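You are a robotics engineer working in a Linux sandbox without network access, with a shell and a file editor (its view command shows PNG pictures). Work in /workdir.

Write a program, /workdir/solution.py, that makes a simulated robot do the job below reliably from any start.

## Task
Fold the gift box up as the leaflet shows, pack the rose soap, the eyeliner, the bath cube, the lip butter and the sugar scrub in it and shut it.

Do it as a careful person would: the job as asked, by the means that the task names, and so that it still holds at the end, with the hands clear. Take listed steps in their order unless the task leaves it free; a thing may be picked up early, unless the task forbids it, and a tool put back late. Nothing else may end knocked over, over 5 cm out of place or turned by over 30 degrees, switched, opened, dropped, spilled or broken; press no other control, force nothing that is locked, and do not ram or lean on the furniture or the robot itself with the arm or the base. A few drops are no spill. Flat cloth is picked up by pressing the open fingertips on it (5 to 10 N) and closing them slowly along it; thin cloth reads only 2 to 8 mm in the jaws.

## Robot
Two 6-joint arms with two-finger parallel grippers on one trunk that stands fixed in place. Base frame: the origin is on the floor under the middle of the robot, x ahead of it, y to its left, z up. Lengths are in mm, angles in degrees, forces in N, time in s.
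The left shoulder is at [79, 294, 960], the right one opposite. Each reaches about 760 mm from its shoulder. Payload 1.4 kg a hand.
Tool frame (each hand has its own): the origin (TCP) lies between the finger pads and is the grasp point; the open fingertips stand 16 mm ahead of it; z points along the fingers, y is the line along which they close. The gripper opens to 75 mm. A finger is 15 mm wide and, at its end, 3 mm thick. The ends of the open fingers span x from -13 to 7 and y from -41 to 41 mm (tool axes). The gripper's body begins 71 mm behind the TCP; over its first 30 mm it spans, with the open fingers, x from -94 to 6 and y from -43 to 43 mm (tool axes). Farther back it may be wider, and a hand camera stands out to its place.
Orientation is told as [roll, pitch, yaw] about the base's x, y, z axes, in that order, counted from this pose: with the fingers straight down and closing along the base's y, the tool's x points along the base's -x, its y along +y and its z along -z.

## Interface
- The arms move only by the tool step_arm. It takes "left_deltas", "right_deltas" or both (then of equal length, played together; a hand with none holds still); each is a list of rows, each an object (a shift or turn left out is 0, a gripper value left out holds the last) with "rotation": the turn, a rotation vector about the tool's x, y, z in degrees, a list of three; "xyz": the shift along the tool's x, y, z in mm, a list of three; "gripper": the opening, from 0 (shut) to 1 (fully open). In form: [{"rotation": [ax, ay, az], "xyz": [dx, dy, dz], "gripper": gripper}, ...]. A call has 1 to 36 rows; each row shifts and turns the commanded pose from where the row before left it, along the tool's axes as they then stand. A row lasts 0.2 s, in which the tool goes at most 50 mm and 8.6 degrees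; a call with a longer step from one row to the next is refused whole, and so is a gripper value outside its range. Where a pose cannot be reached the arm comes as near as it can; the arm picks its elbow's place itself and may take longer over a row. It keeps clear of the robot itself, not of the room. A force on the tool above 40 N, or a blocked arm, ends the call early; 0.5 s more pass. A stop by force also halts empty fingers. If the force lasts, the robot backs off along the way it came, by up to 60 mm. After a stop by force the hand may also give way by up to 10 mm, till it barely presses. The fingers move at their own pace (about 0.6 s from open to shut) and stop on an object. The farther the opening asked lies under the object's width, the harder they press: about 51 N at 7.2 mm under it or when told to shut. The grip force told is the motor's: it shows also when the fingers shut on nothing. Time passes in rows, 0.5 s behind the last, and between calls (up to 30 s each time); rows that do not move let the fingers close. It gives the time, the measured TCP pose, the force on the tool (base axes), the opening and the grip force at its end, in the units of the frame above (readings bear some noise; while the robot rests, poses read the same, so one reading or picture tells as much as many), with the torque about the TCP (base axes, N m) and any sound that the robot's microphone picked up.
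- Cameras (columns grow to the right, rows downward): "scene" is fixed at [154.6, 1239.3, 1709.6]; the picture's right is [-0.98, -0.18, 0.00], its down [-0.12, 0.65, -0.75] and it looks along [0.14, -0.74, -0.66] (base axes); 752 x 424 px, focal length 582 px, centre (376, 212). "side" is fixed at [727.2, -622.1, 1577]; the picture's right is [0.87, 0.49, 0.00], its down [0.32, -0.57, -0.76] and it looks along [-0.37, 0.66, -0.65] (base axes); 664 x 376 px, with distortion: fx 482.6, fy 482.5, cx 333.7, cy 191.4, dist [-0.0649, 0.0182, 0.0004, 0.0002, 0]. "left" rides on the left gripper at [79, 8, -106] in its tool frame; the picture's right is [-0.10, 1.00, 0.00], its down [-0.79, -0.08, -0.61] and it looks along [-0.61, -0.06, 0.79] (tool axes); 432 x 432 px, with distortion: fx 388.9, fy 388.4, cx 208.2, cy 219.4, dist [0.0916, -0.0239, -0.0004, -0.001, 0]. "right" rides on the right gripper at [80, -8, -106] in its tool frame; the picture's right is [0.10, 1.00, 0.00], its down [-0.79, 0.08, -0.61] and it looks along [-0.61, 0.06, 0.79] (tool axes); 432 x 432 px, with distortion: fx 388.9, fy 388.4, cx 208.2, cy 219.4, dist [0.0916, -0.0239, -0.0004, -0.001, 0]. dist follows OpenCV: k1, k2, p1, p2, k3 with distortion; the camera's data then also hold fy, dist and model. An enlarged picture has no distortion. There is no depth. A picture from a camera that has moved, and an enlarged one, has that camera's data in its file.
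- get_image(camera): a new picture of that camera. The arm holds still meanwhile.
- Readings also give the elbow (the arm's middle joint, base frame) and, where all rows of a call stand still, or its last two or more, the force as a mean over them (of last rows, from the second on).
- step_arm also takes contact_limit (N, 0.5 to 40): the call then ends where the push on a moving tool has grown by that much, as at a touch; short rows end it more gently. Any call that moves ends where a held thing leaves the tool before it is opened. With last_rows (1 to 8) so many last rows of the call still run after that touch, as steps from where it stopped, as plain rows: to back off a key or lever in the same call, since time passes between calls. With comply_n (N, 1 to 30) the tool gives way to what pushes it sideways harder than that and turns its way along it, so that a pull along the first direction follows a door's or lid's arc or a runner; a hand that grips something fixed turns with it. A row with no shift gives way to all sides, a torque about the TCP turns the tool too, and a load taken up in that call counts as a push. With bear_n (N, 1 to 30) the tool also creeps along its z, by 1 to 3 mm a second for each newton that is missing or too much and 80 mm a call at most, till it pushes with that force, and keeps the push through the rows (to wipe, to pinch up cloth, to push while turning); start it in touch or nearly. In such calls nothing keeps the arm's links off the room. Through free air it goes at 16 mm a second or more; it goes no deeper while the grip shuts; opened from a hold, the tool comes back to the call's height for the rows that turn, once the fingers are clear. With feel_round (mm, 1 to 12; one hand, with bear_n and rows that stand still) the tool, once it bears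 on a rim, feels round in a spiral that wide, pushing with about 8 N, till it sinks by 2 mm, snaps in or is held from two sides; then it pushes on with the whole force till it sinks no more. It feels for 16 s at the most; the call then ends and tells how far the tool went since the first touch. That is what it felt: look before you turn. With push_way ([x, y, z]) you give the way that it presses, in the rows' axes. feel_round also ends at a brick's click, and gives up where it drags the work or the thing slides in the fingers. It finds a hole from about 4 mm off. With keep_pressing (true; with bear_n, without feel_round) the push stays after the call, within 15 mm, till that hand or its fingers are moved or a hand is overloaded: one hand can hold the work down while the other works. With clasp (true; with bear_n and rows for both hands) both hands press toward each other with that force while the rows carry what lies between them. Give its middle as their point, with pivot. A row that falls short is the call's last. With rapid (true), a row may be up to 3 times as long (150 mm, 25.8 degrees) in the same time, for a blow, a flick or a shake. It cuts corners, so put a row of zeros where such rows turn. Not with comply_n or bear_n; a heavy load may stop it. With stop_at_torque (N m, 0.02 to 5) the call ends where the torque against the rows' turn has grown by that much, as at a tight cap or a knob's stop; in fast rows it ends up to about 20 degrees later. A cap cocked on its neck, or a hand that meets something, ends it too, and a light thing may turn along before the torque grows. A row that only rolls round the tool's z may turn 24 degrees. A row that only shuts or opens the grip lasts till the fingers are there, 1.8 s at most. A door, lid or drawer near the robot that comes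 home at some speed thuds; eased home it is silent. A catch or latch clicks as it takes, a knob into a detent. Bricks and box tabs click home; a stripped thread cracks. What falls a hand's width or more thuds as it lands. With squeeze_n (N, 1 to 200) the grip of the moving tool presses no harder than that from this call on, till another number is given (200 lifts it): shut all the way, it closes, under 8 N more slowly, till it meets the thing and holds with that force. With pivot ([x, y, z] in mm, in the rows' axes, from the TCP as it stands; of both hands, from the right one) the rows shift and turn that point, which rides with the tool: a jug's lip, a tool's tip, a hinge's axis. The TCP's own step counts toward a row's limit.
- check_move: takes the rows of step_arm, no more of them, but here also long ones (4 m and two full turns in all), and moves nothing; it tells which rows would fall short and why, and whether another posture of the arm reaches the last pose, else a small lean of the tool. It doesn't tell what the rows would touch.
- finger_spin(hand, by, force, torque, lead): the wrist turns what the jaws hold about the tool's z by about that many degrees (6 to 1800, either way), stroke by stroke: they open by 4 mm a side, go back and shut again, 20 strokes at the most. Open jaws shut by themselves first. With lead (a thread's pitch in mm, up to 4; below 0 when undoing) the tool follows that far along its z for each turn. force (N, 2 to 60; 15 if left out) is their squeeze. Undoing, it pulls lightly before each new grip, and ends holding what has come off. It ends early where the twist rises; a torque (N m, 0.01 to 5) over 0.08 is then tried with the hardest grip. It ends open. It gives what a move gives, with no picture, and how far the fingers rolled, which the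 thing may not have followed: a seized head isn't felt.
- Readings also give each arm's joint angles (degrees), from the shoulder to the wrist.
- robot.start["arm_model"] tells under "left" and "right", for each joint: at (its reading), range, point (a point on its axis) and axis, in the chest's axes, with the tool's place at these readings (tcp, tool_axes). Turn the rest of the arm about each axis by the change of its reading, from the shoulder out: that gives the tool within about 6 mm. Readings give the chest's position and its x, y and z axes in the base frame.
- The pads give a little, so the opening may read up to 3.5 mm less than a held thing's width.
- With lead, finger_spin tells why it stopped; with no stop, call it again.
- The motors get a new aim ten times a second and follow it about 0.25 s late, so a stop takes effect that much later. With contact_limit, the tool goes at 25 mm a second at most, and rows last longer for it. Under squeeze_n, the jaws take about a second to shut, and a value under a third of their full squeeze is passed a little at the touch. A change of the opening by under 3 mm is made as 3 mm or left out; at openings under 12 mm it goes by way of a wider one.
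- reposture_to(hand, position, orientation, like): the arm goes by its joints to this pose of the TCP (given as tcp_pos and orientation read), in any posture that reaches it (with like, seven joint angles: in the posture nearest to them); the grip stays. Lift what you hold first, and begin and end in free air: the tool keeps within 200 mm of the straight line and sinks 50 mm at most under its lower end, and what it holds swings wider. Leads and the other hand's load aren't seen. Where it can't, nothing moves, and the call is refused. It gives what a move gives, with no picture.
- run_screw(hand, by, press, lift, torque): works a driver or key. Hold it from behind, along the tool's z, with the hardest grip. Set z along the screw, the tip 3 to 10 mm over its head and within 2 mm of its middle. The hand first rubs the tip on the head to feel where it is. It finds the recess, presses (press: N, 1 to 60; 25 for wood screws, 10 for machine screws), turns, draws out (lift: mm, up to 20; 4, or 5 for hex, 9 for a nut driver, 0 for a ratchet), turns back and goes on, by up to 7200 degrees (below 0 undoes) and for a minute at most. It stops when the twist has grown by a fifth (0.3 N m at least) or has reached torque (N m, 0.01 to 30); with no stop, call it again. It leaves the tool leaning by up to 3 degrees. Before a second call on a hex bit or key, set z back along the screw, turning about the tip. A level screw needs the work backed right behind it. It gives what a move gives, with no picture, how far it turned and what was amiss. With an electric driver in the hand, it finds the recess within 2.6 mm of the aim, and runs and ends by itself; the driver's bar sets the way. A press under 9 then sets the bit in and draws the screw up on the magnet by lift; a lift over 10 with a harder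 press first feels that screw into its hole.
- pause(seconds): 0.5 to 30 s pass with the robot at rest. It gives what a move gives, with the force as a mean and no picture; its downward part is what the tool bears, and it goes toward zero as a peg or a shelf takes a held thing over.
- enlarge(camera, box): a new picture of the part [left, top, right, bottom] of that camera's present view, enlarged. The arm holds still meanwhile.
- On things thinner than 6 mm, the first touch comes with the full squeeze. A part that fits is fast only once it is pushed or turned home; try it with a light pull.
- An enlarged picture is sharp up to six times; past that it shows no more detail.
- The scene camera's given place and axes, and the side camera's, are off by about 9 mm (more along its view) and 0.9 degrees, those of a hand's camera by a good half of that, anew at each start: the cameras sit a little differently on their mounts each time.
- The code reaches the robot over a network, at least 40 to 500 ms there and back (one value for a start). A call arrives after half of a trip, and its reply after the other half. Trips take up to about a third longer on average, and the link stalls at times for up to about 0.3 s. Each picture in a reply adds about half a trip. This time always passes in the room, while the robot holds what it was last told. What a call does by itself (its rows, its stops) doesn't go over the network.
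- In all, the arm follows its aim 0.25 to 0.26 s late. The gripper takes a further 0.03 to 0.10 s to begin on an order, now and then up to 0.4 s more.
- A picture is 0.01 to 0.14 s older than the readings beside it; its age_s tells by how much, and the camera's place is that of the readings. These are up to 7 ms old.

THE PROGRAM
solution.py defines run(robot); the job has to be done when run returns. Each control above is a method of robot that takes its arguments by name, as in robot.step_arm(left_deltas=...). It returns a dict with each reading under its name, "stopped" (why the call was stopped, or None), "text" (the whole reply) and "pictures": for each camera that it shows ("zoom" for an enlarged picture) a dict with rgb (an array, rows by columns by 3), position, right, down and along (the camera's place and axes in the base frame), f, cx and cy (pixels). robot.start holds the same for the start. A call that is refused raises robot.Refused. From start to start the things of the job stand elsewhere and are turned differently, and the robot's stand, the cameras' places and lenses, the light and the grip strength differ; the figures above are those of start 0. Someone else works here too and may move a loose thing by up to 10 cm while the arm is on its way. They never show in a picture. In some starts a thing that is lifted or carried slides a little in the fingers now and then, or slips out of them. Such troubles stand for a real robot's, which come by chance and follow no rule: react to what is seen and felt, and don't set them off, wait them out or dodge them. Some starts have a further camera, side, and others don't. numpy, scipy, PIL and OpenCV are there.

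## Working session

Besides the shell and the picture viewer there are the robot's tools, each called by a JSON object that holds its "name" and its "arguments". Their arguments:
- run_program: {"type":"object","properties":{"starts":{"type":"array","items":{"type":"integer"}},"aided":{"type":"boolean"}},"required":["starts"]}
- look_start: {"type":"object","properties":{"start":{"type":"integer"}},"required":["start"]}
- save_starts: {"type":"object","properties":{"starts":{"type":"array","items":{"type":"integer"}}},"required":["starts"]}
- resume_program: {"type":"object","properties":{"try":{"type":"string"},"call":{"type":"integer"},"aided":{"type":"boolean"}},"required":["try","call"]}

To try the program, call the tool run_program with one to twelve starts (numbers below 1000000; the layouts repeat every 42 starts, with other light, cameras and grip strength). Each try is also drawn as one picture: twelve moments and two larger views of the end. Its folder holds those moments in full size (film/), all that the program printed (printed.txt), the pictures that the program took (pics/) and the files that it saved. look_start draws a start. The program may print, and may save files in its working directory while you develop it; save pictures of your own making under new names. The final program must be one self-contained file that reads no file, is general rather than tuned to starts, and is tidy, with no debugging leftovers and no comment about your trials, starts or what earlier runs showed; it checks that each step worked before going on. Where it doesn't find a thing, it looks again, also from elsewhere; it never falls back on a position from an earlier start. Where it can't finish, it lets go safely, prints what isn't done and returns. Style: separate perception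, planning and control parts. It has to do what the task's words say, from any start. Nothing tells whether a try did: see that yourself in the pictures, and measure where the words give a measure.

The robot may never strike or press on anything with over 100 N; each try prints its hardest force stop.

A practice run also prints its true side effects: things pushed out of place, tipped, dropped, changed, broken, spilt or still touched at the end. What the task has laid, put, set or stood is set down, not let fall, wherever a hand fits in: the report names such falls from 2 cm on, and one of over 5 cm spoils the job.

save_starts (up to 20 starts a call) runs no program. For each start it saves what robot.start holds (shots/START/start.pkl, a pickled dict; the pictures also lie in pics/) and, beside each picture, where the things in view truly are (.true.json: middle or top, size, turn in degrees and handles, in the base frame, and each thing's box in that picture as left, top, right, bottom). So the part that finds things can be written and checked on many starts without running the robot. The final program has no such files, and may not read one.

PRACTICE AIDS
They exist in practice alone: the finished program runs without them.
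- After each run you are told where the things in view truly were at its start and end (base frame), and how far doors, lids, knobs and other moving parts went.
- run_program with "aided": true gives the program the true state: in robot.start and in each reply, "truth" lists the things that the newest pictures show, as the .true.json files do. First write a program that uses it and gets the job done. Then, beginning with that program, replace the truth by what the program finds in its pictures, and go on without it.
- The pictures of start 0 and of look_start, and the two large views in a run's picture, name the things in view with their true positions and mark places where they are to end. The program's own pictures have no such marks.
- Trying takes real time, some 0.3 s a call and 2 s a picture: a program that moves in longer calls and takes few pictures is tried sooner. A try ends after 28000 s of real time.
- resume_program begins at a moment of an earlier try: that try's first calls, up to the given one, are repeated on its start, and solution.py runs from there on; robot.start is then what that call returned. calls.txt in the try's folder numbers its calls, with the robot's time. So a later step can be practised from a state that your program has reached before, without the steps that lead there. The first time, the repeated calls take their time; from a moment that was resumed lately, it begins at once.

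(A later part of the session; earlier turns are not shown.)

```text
truly, at the start (base frame, mm): gift box middle [480.0, 154.0, 741.0], turned -18.0 degrees; rose soap middle [462.0, -96.0, 750.0], turned 15.0 degrees; gift box inside top [481.0, 156.0, 743.0], turned -18.0 degrees; eyeliner middle [565.0, -136.0, 749.0], turned -142.0 degrees; bath cube middle [556.0, -62.0, 750.0], turned -8.0 degrees; lip butter middle [641.0, -64.0, 749.0], turned -122.0 degrees; sugar scrub middle [380.0, -158.0, 750.0], turned -59.0 degrees; gift box left front ear middle [343.0, 80.0, 741.0], turned to -0.0 degrees (shut 90.0, open 0.0); gift box left side middle [377.0, 187.0, 741.0], turned to -0.0 degrees (shut 90.0, open 0.0); gift box front wall middle [446.0, 46.0, 741.0], turned to -0.0 degrees (shut 90.0, open 0.0); gift box wall top middle [437.0, 18.0, 741.0], turned to -0.0 degrees (shut 90.0, open 0.0); gift box inner wall middle [428.0, -10.0, 741.0], turned to -0.0 degrees (shut 90.0, open 0.0); gift box left back ear middle [412.0, 294.0, 741.0], turned to 0.0 degrees (shut 90.0, open 0.0); gift box right front ear middle [549.0, 14.0, 741.0], turned to -0.0 degrees (shut 90.0, open 0.0); gift box back wall middle [515.0, 262.0, 741.0], turned to -0.0 degrees (shut 90.0, open 0.0); gift box right side middle [583.0, 121.0, 741.0], turned to -0.0 degrees (shut 90.0, open 0.0)
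truly, at the end (base frame, mm): gift box middle [437.0, -14.0, 741.0], turned 1.0 degrees; rose soap middle [406.0, 21.0, 753.0], turned 31.0 degrees; gift box inside top [437.0, -12.0, 743.0], turned 1.0 degrees; eyeliner middle [436.0, -65.0, 752.0], turned -180.0 degrees; bath cube middle [470.0, 25.0, 753.0], turned 1.0 degrees; lip butter middle [408.0, -26.0, 753.0], turned -77.0 degrees; sugar scrub middle [466.0, -27.0, 753.0], turned -44.0 degrees; gift box left lid wing middle [359.0, 141.0, 858.0], turned to 93.4 degrees (shut 90.0, open 0.0); gift box left side middle [356.0, -15.0, 768.0], turned to 89.1 degrees (shut 90.0, open 0.0); gift box lid flap middle [434.0, 192.0, 932.0], turned to 57.8 degrees (shut 90.0, open 0.0); gift box left back ear middle [383.0, 69.0, 768.0], turned to 88.1 degrees (shut 90.0, open 0.0); gift box lid middle [435.0, 157.0, 844.0], turned to 17.6 degrees (shut 90.0, open 0.0); gift box left front ear middle [386.0, -98.0, 768.0], turned to 89.6 degrees (shut 90.0, open 0.0); gift box wall top middle [439.0, -98.0, 795.0], turned to 83.1 degrees (shut 90.0, open 0.0); gift box back wall middle [436.0, 93.0, 758.0], turned to 39.6 degrees (shut 90.0, open 0.0); gift box inner wall middle [439.0, -94.0, 769.0], turned to 96.1 degrees (shut 90.0, open 0.0)
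truly, parts that move: gift box left front ear turns from 90 (shut) to 0 (open) degrees: -0 at the start, -3.5 to 154.8 on the way, 89.6 at the end; gift box left side turns from 90 (shut) to 0 (open) degrees: -0 at the start, -0 to 136.1 on the way, 89.1 at the end; gift box front wall turns from 90 (shut) to 0 (open) degrees: -0 at the start, -2.6 to 90.8 on the way, 89.5 at the end; gift box wall top turns from 90 (shut) to 0 (open) degrees: -0 at the start, -4.9 to 87.3 on the way, 83.1 at the end; gift box inner wall turns from 90 (shut) to 0 (open) degrees: -0 at the start, -0 to 123.6 on the way, 96.1 at the end; gift box left back ear turns from 90 (shut) to 0 (open) degrees: 0 at the start, -3.5 to 156.3 on the way, 88.1 at the end; gift box right front ear turns from 90 (shut) to 0 (open) degrees: -0 at the start, -21 to 148.5 on the way, 89.8 at the end; gift box back wall turns from 90 (shut) to 0 (open) degrees: -0 at the start, -10.4 to 89.7 on the way, 39.6 at the end

start 68: the program ran to its end; ended at 1559 s after 742 calls; force stops 0; side effects: none; picture: runs/050_start68/film.png
truly, at the start (base frame, mm): gift box middle [455.0, 260.0, 741.0], turned 23.0 degrees; rose soap middle [666.0, -19.0, 750.0], turned 120.0 degrees; gift box inside top [454.0, 262.0, 743.0], turned 23.0 degrees; eyeliner middle [567.0, -70.0, 749.0], turned -149.0 degrees; bath cube middle [454.0, -15.0, 750.0], turned -21.0 degrees; lip butter middle [426.0, -123.0, 749.0], turned -115.0 degrees; sugar scrub middle [341.0, 29.0, 750.0], turned -23.0 degrees; gift box left side middle [355.0, 218.0, 741.0], turned to -0.0 degrees (shut 90.0, open 0.0); gift box left front ear middle [400.0, 114.0, 741.0], turned to -0.0 degrees (shut 90.0,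 open 0.0); gift box front wall middle [500.0, 156.0, 741.0], turned to -0.0 degrees (shut 90.0, open 0.0); gift box left back ear middle [311.0, 321.0, 741.0], turned to 0.0 degrees (shut 90.0, open 0.0); gift box wall top middle [511.0, 129.0, 741.0], turned to -0.0 degrees (shut 90.0, open 0.0); gift box back wall middle [410.0, 364.0, 741.0], turned to -0.0 degrees (shut 90.0, open 0.0); gift box inner wall middle [523.0, 102.0, 741.0], turned to -0.0 degrees (shut 90.0, open 0.0); gift box right side middle [554.0, 303.0, 741.0], turned to -0.0 degrees (shut 90.0, open 0.0); gift box right front ear middle [598.0, 200.0, 741.0], turned to -0.0 degrees (shut 90.0, open 0.0)
truly, at the end (base frame, mm): gift box middle [418.0, 50.0, 741.0], turned 11.0 degrees; rose soap middle [666.0, -19.0, 750.0], turned 120.0 degrees; gift box inside top [417.0, 52.0, 743.0], turned 11.0 degrees; eyeliner middle [567.0, -70.0, 749.0], turned -149.0 degrees; bath cube middle [545.0, 73.0, 750.0], turned -20.0 degrees; lip butter middle [426.0, -123.0, 749.0], turned -115.0 degrees; sugar scrub middle [482.0, -104.0, 750.0], turned -23.0 degrees; gift box wall top middle [433.0, -32.0, 795.0], turned to 88.3 degrees (shut 90.0, open 0.0); gift box inner wall middle [432.0, -28.0, 769.0], turned to 90.9 degrees (shut 90.0, open 0.0); gift box front wall middle [434.0, -35.0, 768.0], turned to 89.5 degrees (shut 90.0, open 0.0); gift box left front ear middle [381.0, -41.0, 768.0], turned to 89.6 degrees (shut 90.0, open 0.0); gift box right front ear middle [485.0, -22.0, 768.0], turned to 89.6 degrees (shut 90.0, open 0.0); gift box left side middle [337.0, 35.0, 768.0], turned to 89.2 degrees (shut 90.0, open 0.0); gift box right side middle [498.0, 65.0, 768.0], turned to 89.3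 degrees (shut 90.0, open 0.0); gift box left back ear middle [350.0, 125.0, 768.0], turned to 85.1 degrees (shut 90.0, open 0.0); gift box right back ear middle [454.0, 144.0, 768.0], turned to 84.3 degrees (shut 90.0, open 0.0)
truly, parts that move: gift box left side turns from 90 (shut) to 0 (open) degrees: -0 at the start, -0 to 139.6 on the way, 89.2 at the end; gift box left front ear turns from 90 (shut) to 0 (open) degrees: -0 at the start, -7.1 to 149.7 on the way, 89.6 at the end; gift box front wall turns from 90 (shut) to 0 (open) degrees: -0 at the start, -0.1 to 90.6 on the way, 89.5 at the end; gift box left back ear turns from 90 (shut) to 0 (open) degrees: 0 at the start, -7.3 to 152.4 on the way, 85.1 at the end; gift box wall top turns from 90 (shut) to 0 (open) degrees: -0 at the start, -0 to 90.2 on the way, 88.3 at the end; gift box back wall turns from 90 (shut) to 0 (open) degrees: -0 at the start, -0.7 to 3.2 on the way, 3.2 at the end; gift box inner wall turns from 90 (shut) to 0 (open) degrees: -0 at the start, -0 to 126.8 on the way, 90.9 at the end; gift box right side turns from 90 (shut) to 0 (open) degrees: -0 at the start, -0 to 146.4 on the way, 89.3 at the end

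start 75: the program ran to its end; ended at 1016 s after 490 calls; force stops 0; side effects: gift on the floor; picture: runs/050_start75/film.png
truly, at the start (base frame, mm): gift box middle [427.0, 310.0, 741.0], turned -5.0 degrees; rose soap middle [697.0, 55.0, 750.0], turned 132.0 degrees; gift box inside top [427.0, 311.0, 743.0], turned -5.0 degrees; eyeliner middle [639.0, -104.0, 749.0], turned -115.0 degrees; bath cube middle [442.0, 41.0, 750.0], turned 156.0 degrees; lip butter middle [360.0, -131.0, 749.0], turned -77.0 degrees; sugar scrub middle [590.0, 81.0, 750.0], turned 50.0 degrees; gift box left side middle [319.0, 318.0, 741.0], turned to -0.0 degrees (shut 90.0, open 0.0); gift box front wall middle [418.0, 197.0, 741.0], turned to -0.0 degrees (shut 90.0, open 0.0); gift box left front ear middle [310.0, 206.0, 741.0], turned to -0.0 degrees (shut 90.0, open 0.0); gift box wall top middle [415.0, 167.0, 741.0], turned to -0.0 degrees (shut 90.0, open 0.0); gift box back wall middle [436.0, 422.0, 741.0], turned to -0.0 degrees (shut 90.0, open 0.0); gift box left back ear middle [329.0, 431.0, 741.0], turned to 0.0 degrees (shut 90.0, open 0.0); gift box right side middle [535.0, 301.0, 741.0], turned to -0.0 degrees (shut 90.0, open 0.0); gift box inner wall middle [413.0, 138.0, 741.0], turned to -0.0 degrees (shut 90.0, open 0.0); gift box right front ear middle [526.0, 189.0, 741.0], turned to -0.0 degrees (shut 90.0, open 0.0)
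truly, at the end (base frame, mm): gift box middle [294.0, 210.0, 2.0], turned 17.0 degrees; rose soap middle [697.0, 55.0, 750.0], turned 132.0 degrees; gift box inside top [293.0, 211.0, 3.0], turned 17.0 degrees; eyeliner middle [639.0, -104.0, 749.0], turned -115.0 degrees; bath cube middle [538.0, -126.0, 750.0], turned 126.0 degrees; lip butter middle [360.0, -131.0, 749.0], turned -77.0 degrees; sugar scrub middle [590.0, 81.0, 750.0], turned 50.0 degrees
truly, parts that move: gift box left side turns from 90 (shut) to 0 (open) degrees: -0 at the start, -0 to 140.2 on the way, 89.2 at the end; gift box front wall turns from 90 (shut) to 0 (open) degrees: -0 at the start, -2.6 to 90.8 on the way, 89.5 at the end; gift box left front ear turns from 90 (shut) to 0 (open) degrees: -0 at the start, -8.4 to 153.8 on the way, 89.6 at the end; gift box wall top turns from 90 (shut) to 0 (open) degrees: -0 at the start, -3.9 to 90.6 on the way, 89 at the end; gift box back wall turns from 90 (shut) to 0 (open) degrees: -0 at the start, -2.6 to 0.7 on the way, -1.3 at the end; gift box left back ear turns from 90 (shut) to 0 (open) degrees: 0 at the start, -8.6 to 142.7 on the way, 79.5 at the end; gift box right side turns from 90 (shut) to 0 (open) degrees: -0 at the start, -0 to 142.5 on the way, 89.2 at the end; gift box inner wall turns from 90 (shut) to 0 (open) degrees: -0 at the start, -0 to 123.6 on the way, 90.2 at the end

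start 77: the program ran to its end; ended at 1481 s after 690 calls; force stops 0; side effects: none; picture: runs/050_start77/film.png
truly, at the start (base frame, mm): gift box middle [351.0, 242.0, 741.0], turned 7.0 degrees; rose soap middle [218.0, 30.0, 750.0], turned 101.0 degrees; gift box inside top [351.0, 244.0, 743.0], turned 7.0 degrees; eyeliner middle [375.0, -59.0, 749.0], turned -53.0 degrees; bath cube middle [320.0, -161.0, 750.0], turned -150.0 degrees; lip butter middle [229.0, -146.0, 749.0], turned -33.0 degrees; sugar scrub middle [453.0, -48.0, 750.0], turned 69.0 degrees; gift box front wall middle [366.0, 129.0, 741.0], turned to -0.0 degrees (shut 90.0, open 0.0); gift box right side middle [459.0, 256.0, 741.0], turned to -0.0 degrees (shut 90.0, open 0.0); gift box wall top middle [370.0, 100.0, 741.0], turned to -0.0 degrees (shut 90.0, open 0.0); gift box right front ear middle [473.0, 144.0, 741.0], turned to -0.0 degrees (shut 90.0, open 0.0); gift box left side middle [244.0, 228.0, 741.0], turned to -0.0 degrees (shut 90.0, open 0.0); gift box inner wall middle [374.0, 71.0, 741.0], turned to -0.0 degrees (shut 90.0, open 0.0); gift box left front ear middle [259.0, 116.0, 741.0], turned to -0.0 degrees (shut 90.0, open 0.0); gift box back wall middle [337.0, 354.0, 741.0], turned to -0.0 degrees (shut 90.0, open 0.0); gift box right back ear middle [444.0, 367.0, 741.0], turned to 0.0 degrees (shut 90.0, open 0.0)
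truly, at the end (base frame, mm): gift box middle [384.0, 72.0, 741.0], turned 10.0 degrees; rose soap middle [352.0, 102.0, 753.0], turned -139.0 degrees; gift box inside top [384.0, 74.0, 743.0], turned 10.0 degrees; eyeliner middle [392.0, 25.0, 752.0], turned -170.0 degrees; bath cube middle [411.0, 113.0, 753.0], turned -170.0 degrees; lip butter middle [357.0, 55.0, 752.0], turned -23.0 degrees; sugar scrub middle [414.0, 69.0, 753.0], turned 64.0 degrees
truly, parts that move: gift box front wall turns from 90 (shut) to 0 (open) degrees: -0 at the start, -0.1 to 90.6 on the way, 89.5 at the end; gift box right side turns from 90 (shut) to 0 (open) degrees: -0 at the start, -0 to 145.4 on the way, 89.6 at the end; gift box wall top turns from 90 (shut) to 0 (open) degrees: -0 at the start, -0 to 88 on the way, 82.1 at the end; gift box right front ear turns from 90 (shut) to 0 (open) degrees: -0 at the start, -20.1 to 150.9 on the way, 89.6 at the end; gift box left side turns from 90 (shut) to 0 (open) degrees: -0 at the start, -0 to 140.8 on the way, 89.6 at the end; gift box inner wall turns from 90 (shut) to 0 (open) degrees: -0 at the start, -0 to 123.9 on the way, 97 at the end; gift box left front ear turns from 90 (shut) to 0 (open) degrees: -0 at the start, -9.6 to 151.8 on the way, 89.6 at the end; gift box back wall turns from 90 (shut) to 0 (open) degrees: -0 at the start, -0.2 to 87.6 on the way, 87.6 at the end

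start 43: the program ran to its end; ended at 1703 s after 874 calls; force stops 0; side effects: none; picture: runs/050_start43/film.png
truly, at the start (base frame, mm): gift box middle [514.0, 307.0, 741.0], turned -5.0 degrees; rose soap middle [423.0, 58.0, 750.0], turned 80.0 degrees; gift box inside top [514.0, 308.0, 743.0], turned -5.0 degrees; eyeliner middle [664.0, -37.0, 749.0], turned -127.0 degrees; bath cube middle [524.0, 3.0, 750.0], turned 167.0 degrees; lip butter middle [441.0, -175.0, 749.0], turned -13.0 degrees; sugar scrub middle [460.0, -98.0, 750.0], turned 48.0 degrees; gift box left front ear middle [396.0, 204.0, 741.0], turned to -0.0 degrees (shut 90.0, open 0.0); gift box left side middle [406.0, 316.0, 741.0], turned to -0.0 degrees (shut 90.0, open 0.0); gift box front wall middle [504.0, 194.0, 741.0], turned to -0.0 degrees (shut 90.0, open 0.0); gift box wall top middle [501.0, 164.0, 741.0], turned to -0.0 degrees (shut 90.0, open 0.0); gift box inner wall middle [499.0, 135.0, 741.0], turned to -0.0 degrees (shut 90.0, open 0.0); gift box left back ear middle [416.0, 428.0, 741.0], turned to 0.0 degrees (shut 90.0, open 0.0); gift box right front ear middle [612.0, 185.0, 741.0], turned to -0.0 degrees (shut 90.0, open 0.0); gift box back wall middle [523.0, 420.0, 741.0], turned to -0.0 degrees (shut 90.0, open 0.0); gift box right side middle [621.0, 297.0, 741.0], turned to -0.0 degrees (shut 90.0, open 0.0)
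truly, at the end (base frame, mm): gift box middle [482.0, 0.0, 741.0], turned 1.0 degrees; rose soap middle [543.0, -155.0, 750.0], turned 79.0 degrees; gift box inside top [482.0, 2.0, 743.0], turned 1.0 degrees; eyeliner middle [664.0, -37.0, 749.0], turned -127.0 degrees; bath cube middle [642.0, -131.0, 750.0], turned 168.0 degrees; lip butter middle [441.0, -175.0, 749.0], turned -13.0 degrees; sugar scrub middle [484.0, -136.0, 750.0], turned 48.0 degrees; gift box left lid wing middle [404.0, 223.0, 769.0], turned to 94.6 degrees (shut 90.0, open 0.0); gift box lid flap middle [479.0, 316.0, 768.0], turned to 48.8 degrees (shut 90.0, open 0.0); gift box lid middle [480.0, 221.0, 748.0], turned to -3.4 degrees (shut 90.0, open 0.0); gift box left back ear middle [429.0, 85.0, 768.0], turned to 86.4 degrees (shut 90.0, open 0.0); gift box right lid wing middle [558.0, 225.0, 769.0], turned to 87.3 degrees (shut 90.0, open 0.0); gift box back wall middle [481.0, 113.0, 744.0], turned to 5.0 degrees (shut 90.0, open 0.0); gift box right back ear middle [534.0, 87.0, 769.0], turned to 84.1 degrees (shut 90.0, open 0.0); gift box left side middle [400.0, -1.0, 768.0], turned to 89.6 degrees (shut 90.0, open 0.0); gift box right side middle [564.0, 1.0, 768.0], turned to 88.9 degrees (shut 90.0, open 0.0)
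truly, parts that move: gift box left front ear turns from 90 (shut) to 0 (open) degrees: -0 at the start, -2.3 to 152.2 on the way, 89.6 at the end; gift box left side turns from 90 (shut) to 0 (open) degrees: -0 at the start, -0 to 135.6 on the way, 89.6 at the end; gift box front wall turns from 90 (shut) to 0 (open) degrees: -0 at the start, -2.4 to 90.6 on the way, 89.5 at the end; gift box wall top turns from 90 (shut) to 0 (open) degrees: -0 at the start, -4.8 to 83.6 on the way, 81.7 at the end; gift box inner wall turns from 90 (shut) to 0 (open) degrees: -0 at the start, -0 to 123.8 on the way, 97.4 at the end; gift box left back ear turns from 90 (shut) to 0 (open) degrees: 0 at the start, -2.3 to 154.4 on the way, 86.4 at the end; gift box right front ear turns from 90 (shut) to 0 (open) degrees: -0 at the start, -21.4 to 154.3 on the way, 89.6 at the end; gift box back wall turns from 90 (shut) to 0 (open) degrees: -0 at the start, -0.4 to 5.5 on the way, 5 at the end

start 79: the program ran to its end; ended at 1580 s after 682 calls; force stops 0; side effects: none; picture: runs/050_start79/film.png
truly, at the start (base frame, mm): gift box middle [493.0, 233.0, 741.0], turned -19.0 degrees; rose soap middle [325.0, -47.0, 750.0], turned -81.0 degrees; gift box inside top [493.0, 235.0, 743.0], turned -19.0 degrees; eyeliner middle [630.0, -138.0, 749.0], turned 176.0 degrees; bath cube middle [515.0, -36.0, 750.0], turned -55.0 degrees; lip butter middle [389.0, -179.0, 749.0], turned -6.0 degrees; sugar scrub middle [613.0, -78.0, 750.0], turned 70.0 degrees; gift box left front ear middle [354.0, 162.0, 741.0], turned to -0.0 degrees (shut 90.0, open 0.0); gift box left side middle [390.0, 268.0, 741.0], turned to -0.0 degrees (shut 90.0, open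 0.0); gift box front wall middle [456.0, 126.0, 741.0], turned to -0.0 degrees (shut 90.0, open 0.0); gift box wall top middle [447.0, 98.0, 741.0], turned to -0.0 degrees (shut 90.0, open 0.0); gift box inner wall middle [437.0, 70.0, 741.0], turned to -0.0 degrees (shut 90.0, open 0.0); gift box left back ear middle [427.0, 375.0, 741.0], turned to 0.0 degrees (shut 90.0, open 0.0); gift box back wall middle [529.0, 340.0, 741.0], turned to -0.0 degrees (shut 90.0, open 0.0); gift box right front ear middle [559.0, 92.0, 741.0], turned to -0.0 degrees (shut 90.0, open 0.0); gift box right side middle [595.0, 198.0, 741.0], turned to -0.0 degrees (shut 90.0, open 0.0)
truly, at the end (base frame, mm): gift box middle [400.0, 508.0, 741.0], turned 77.0 degrees; rose soap middle [541.0, -146.0, 750.0], turned -81.0 degrees; gift box inside top [398.0, 508.0, 743.0], turned 77.0 degrees; eyeliner middle [630.0, -138.0, 749.0], turned 176.0 degrees; bath cube middle [442.0, -105.0, 750.0], turned -54.0 degrees; lip butter middle [389.0, -179.0, 749.0], turned -6.0 degrees; sugar scrub middle [613.0, -78.0, 750.0], turned 70.0 degrees; gift box left side middle [381.0, 428.0, 768.0], turned to 89.1 degrees (shut 90.0, open 0.0); gift box left back ear middle [305.0, 476.0, 768.0], turned to 86.3 degrees (shut 90.0, open 0.0); gift box left lid wing middle [176.0, 483.0, 804.0], turned to 94.1 degrees (shut 90.0, open 0.0); gift box left front ear middle [469.0, 437.0, 768.0], turned to 89.6 degrees (shut 90.0, open 0.0); gift box wall top middle [481.0, 489.0, 795.0], turned to 86.8 degrees (shut 90.0, open 0.0); gift box back wall middle [291.0, 533.0, 750.0], turned to 18.8 degrees (shut 90.0, open 0.0); gift box inner wall middle [477.0, 489.0, 769.0], turned to 92.4 degrees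 (shut 90.0, open 0.0); gift box front wall middle [484.0, 488.0, 768.0], turned to 89.5 degrees (shut 90.0, open 0.0); gift box lid middle [191.0, 557.0, 783.0], turned to -1.3 degrees (shut 90.0, open 0.0)
truly, parts that move: gift box left front ear turns from 90 (shut) to 0 (open) degrees: -0 at the start, -4.5 to 148.4 on the way, 89.6 at the end; gift box left side turns from 90 (shut) to 0 (open) degrees: -0 at the start, -0 to 136.8 on the way, 89.1 at the end; gift box front wall turns from 90 (shut) to 0 (open) degrees: -0 at the start, -0.1 to 91.3 on the way, 89.5 at the end; gift box wall top turns from 90 (shut) to 0 (open) degrees: -0 at the start, -0 to 88.5 on the way, 86.8 at the end; gift box inner wall turns from 90 (shut) to 0 (open) degrees: -0 at the start, -0 to 124.2 on the way, 92.4 at the end; gift box left back ear turns from 90 (shut) to 0 (open) degrees: 0 at the start, -4.5 to 153.7 on the way, 86.3 at the end; gift box back wall turns from 90 (shut) to 0 (open) degrees: -0 at the start, -10 to 25.7 on the way, 18.8 at the end; gift box right front ear turns from 90 (shut) to 0 (open) degrees: -0 at the start, -15 to 143.2 on the way, 89.6 at the end

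start 53: the program ran to its end; ended at 2031 s after 1028 calls; force stops 1, the hardest at 40 N; side effects: none; picture: runs/050_start53/film.png
truly, at the start (base frame, mm): gift box middle [319.0, 124.0, 741.0], turned -5.0 degrees; rose soap middle [528.0, -303.0, 750.0], turned -65.0 degrees; gift box inside top [319.0, 126.0, 743.0], turned -5.0 degrees; eyeliner middle [291.0, -168.0, 749.0], turned -118.0 degrees; bath cube middle [326.0, -269.0, 750.0], turned 144.0 degrees; lip butter middle [204.0, -142.0, 749.0], turned 40.0 degrees; sugar scrub middle [206.0, -226.0, 750.0], turned 46.0 degrees; gift box front wall middle [310.0, 11.0, 741.0], turned to -0.0 degrees (shut 90.0, open 0.0); gift box wall top middle [307.0, -18.0, 741.0], turned to -0.0 degrees (shut 90.0, open 0.0); gift box left front ear middle [202.0, 21.0, 741.0], turned to -0.0 degrees (shut 90.0, open 0.0); gift box inner wall middle [305.0, -48.0, 741.0], turned to -0.0 degrees (shut 90.0, open 0.0); gift box left side middle [211.0, 133.0, 741.0], turned to -0.0 degrees (shut 90.0, open 0.0); gift box right front ear middle [417.0, 3.0, 741.0], turned to -0.0 degrees (shut 90.0, open 0.0); gift box right side middle [427.0, 115.0, 741.0], turned to -0.0 degrees (shut 90.0, open 0.0); gift box back wall middle [329.0, 237.0, 741.0], turned to -0.0 degrees (shut 90.0, open 0.0); gift box left back ear middle [221.0, 246.0, 741.0], turned to 0.0 degrees (shut 90.0, open 0.0)
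truly, at the end (base frame, mm): gift box middle [370.0, 94.0, 741.0], turned 9.0 degrees; rose soap middle [335.0, 125.0, 753.0], turned -141.0 degrees; gift box inside top [369.0, 96.0, 743.0], turned 9.0 degrees; eyeliner middle [376.0, 43.0, 752.0], turned 9.0 degrees; bath cube middle [397.0, 135.0, 753.0], turned 99.0 degrees; lip butter middle [341.0, 78.0, 753.0], turned 49.0 degrees; sugar scrub middle [399.0, 88.0, 753.0], turned 56.0 degrees; box leaflet middle [586.0, 32.0, 873.0], turned -103.0 degrees; gift box right lid wing middle [421.0, 288.0, 843.0], turned to 74.9 degrees (shut 90.0, open 0.0); gift box right side middle [450.0, 107.0, 768.0], turned to 90.1 degrees (shut 90.0, open 0.0); gift box right back ear middle [407.0, 186.0, 768.0], turned to 86.3 degrees (shut 90.0, open 0.0); gift box lid middle [338.0, 284.0, 825.0], turned to -0.3 degrees (shut 90.0, open 0.0); gift box back wall middle [352.0, 200.0, 758.0], turned to 38.5 degrees (shut 90.0, open 0.0); gift box wall top middle [383.0, 12.0, 795.0], turned to 88.4 degrees (shut 90.0, open 0.0); gift box lid flap middle [328.0, 346.0, 897.0], turned to 54.5 degrees (shut 90.0, open 0.0); gift box inner wall middle [383.0, 15.0, 769.0], turned to 90.8 degrees (shut 90.0, open 0.0)
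truly, parts that move: gift box front wall turns from 90 (shut) to 0 (open) degrees: -0 at the start, -0.1 to 92.2 on the way, 89.5 at the end; gift box wall top turns from 90 (shut) to 0 (open) degrees: -0 at the start, -0.1 to 90.3 on the way, 88.4 at the end; gift box left front ear turns from 90 (shut) to 0 (open) degrees: -0 at the start, -5.8 to 150.6 on the way, 89.6 at the end; gift box inner wall turns from 90 (shut) to 0 (open) degrees: -0 at the start, -0 to 122.2 on the way, 90.8 at the end; gift box left side turns from 90 (shut) to 0 (open) degrees: -0 at the start, -0 to 138 on the way, 89.1 at the end; gift box right front ear turns from 90 (shut) to 0 (open) degrees: -0 at the start, -11.8 to 145.7 on the way, 89.6 at the end; gift box right side turns from 90 (shut) to 0 (open) degrees: -0 at the start, -0 to 141.1 on the way, 90.1 at the end; gift box back wall turns from 90 (shut) to 0 (open) degrees: -0 at the start, -0.2 to 90.5 on the way, 38.5 at the end

start 65: the program ran to its end; ended at 1620 s after 917 calls; force stops 4, the hardest at 40 N; side effects: none; picture: runs/050_start65/film.png
truly, at the start (base frame, mm): gift box middle [553.0, 228.0, 741.0], turned 22.0 degrees; rose soap middle [414.0, 0.0, 750.0], turned -4.0 degrees; gift box inside top [553.0, 230.0, 743.0], turned 22.0 degrees; eyeliner middle [463.0, -77.0, 749.0], turned -150.0 degrees; bath cube middle [523.0, -189.0, 750.0], turned 49.0 degrees; lip butter middle [606.0, -168.0, 749.0], turned 148.0 degrees; sugar scrub middle [656.0, -241.0, 750.0], turned -57.0 degrees; gift box left side middle [453.0, 187.0, 741.0], turned to -0.0 degrees (shut 90.0, open 0.0); gift box left front ear middle [496.0, 83.0, 741.0], turned to -0.0 degrees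 (shut 90.0, open 0.0); gift box left back ear middle [411.0, 291.0, 741.0], turned to 0.0 degrees (shut 90.0, open 0.0); gift box left lid wing middle [378.0, 399.0, 741.0], turned to 0.0 degrees (shut 90.0, open 0.0); gift box front wall middle [596.0, 123.0, 741.0], turned to -0.0 degrees (shut 90.0, open 0.0); gift box back wall middle [510.0, 333.0, 741.0], turned to -0.0 degrees (shut 90.0, open 0.0); gift box wall top middle [607.0, 96.0, 741.0], turned to -0.0 degrees (shut 90.0, open 0.0); gift box inner wall middle [619.0, 68.0, 741.0], turned to -0.0 degrees (shut 90.0, open 0.0); gift box lid middle [469.0, 433.0, 741.0], turned to 0.0 degrees (shut 90.0, open 0.0)
truly, at the end (base frame, mm): gift box middle [438.0, 128.0, 742.0], turned 7.0 degrees; rose soap middle [443.0, -213.0, 750.0], turned -4.0 degrees; gift box inside top [438.0, 129.0, 743.0], turned 7.0 degrees; eyeliner middle [562.0, -234.0, 749.0], turned -151.0 degrees; bath cube middle [523.0, -189.0, 750.0], turned 49.0 degrees; lip butter middle [606.0, -168.0, 749.0], turned 148.0 degrees; sugar scrub middle [656.0, -241.0, 750.0], turned -57.0 degrees; gift box right side middle [546.0, 142.0, 741.0], turned to -0.0 degrees (shut 90.0, open 0.0); gift box left front ear middle [349.0, 3.0, 754.0], turned to 0.1 degrees (shut 90.0, open 0.0); gift box left side middle [335.0, 114.0, 755.0], turned to 29.3 degrees (shut 90.0, open 0.0); gift box right front ear middle [560.0, 30.0, 742.0], turned to 0.8 degrees (shut 90.0, open 0.0); gift box right back ear middle [531.0, 253.0, 742.0], turned to 0.4 degrees (shut 90.0, open 0.0); gift box front wall middle [453.0, 15.0, 742.0], turned to 0.2 degrees (shut 90.0, open 0.0); gift box back wall middle [424.0, 240.0, 742.0], turned to 0.0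 degrees (shut 90.0, open 0.0); gift box wall top middle [457.0, -14.0, 742.0], turned to -0.0 degrees (shut 90.0, open 0.0); gift box inner wall middle [461.0, -43.0, 742.0], turned to -0.0 degrees (shut 90.0, open 0.0)
truly, parts that move: gift box left side turns from 90 (shut) to 0 (open) degrees: -0 at the start, -0 to 62.8 on the way, 29.3 at the end; gift box left front ear turns from 90 (shut) to 0 (open) degrees: -0 at the start, -0 to 0.1 on the way, 0.1 at the end; gift box left back ear turns from 90 (shut) to 0 (open) degrees: 0 at the start, 0 to 0 on the way, 0 at the end; gift box left lid wing turns from 90 (shut) to 0 (open) degrees: 0 at the start, 0 to 0 on the way, 0 at the end; gift box front wall turns from 90 (shut) to 0 (open) degrees: -0 at the start, -0 to 0.9 on the way, 0.2 at the end; gift box back wall turns from 90 (shut) to 0 (open) degrees: -0 at the start, -0 to 0.1 on the way, 0 at the end; gift box wall top turns from 90 (shut) to 0 (open) degrees: -0 at the start, -0 to -0 on the way, -0 at the end; gift box inner wall turns from 90 (shut) to 0 (open) degrees: -0 at the start, -0 to -0 on the way, -0 at the end
```

```bash
cd /workdir && ps aux | grep -E "sleep|fake|while" | grep -v grep | head; tail -5 tmp/cpu.log; ls runs | tail -14; wc -l src/*.py; cat tmp/lg.sh
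```

```text
agent     6986  0.0  0.0   3660  2416 ?        SN   04:12   0:00 xargs -P2 -I{} python3 tmp/fake.py {} q
agent     7681  0.0  0.0   7696  3364 ?        S    05:41   0:00 sleep 120
05:33:39 2.23 2.32 3.04 3/138 7523 96.8 tmp/fake.py 29;93.1 tmp/fake.py 30;7.5 -u -m;
05:35:39 2.11 2.25 2.92 3/137 7531 96.4 tmp/fake.py 29;94.8 tmp/fake.py 30;7.5 -u -m;
05:37:40 2.34 2.28 2.85 3/137 7544 93.2 tmp/fake.py 31;91.4 tmp/fake.py 32;7.5 -u -m;
048_start41
049_start21
050_start42
050_start43
050_start44
050_start53
050_start54
050_start55
050_start56
050_start65
050_start68
050_start75
050_start77
050_start79
   206 src/a_geometry.py
   169 src/b_robot.py
   226 src/c_box.py
   214 src/d_views.py
   245 src/e_belief.py
    93 src/f_things.py
   172 src/g_paths.py
   211 src/h_folds.py
   173 src/i_pairs.py
   441 src/j_lid.py
   167 src/k_hands.py
   501 src/m_job.py
  2818 total
#!/bin/bash
# lg.sh run from to : compact log between marks
awk -v a="MARK $2" -v b="MARK $3" 'index($0,a){f=1} f{print} index($0,b){if(f)exit}' runs/$1/log.txt | grep -v "look\|sight\|  mark" | sed -E "s/ (${4:-lbe|lfe|rbe|rfe|fro|inn|top|ls|rs})=[-0-9]+(\([-+0-9]+\))?//g" | grep -v " touch\| move \| carry" | cut -c1-170
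```

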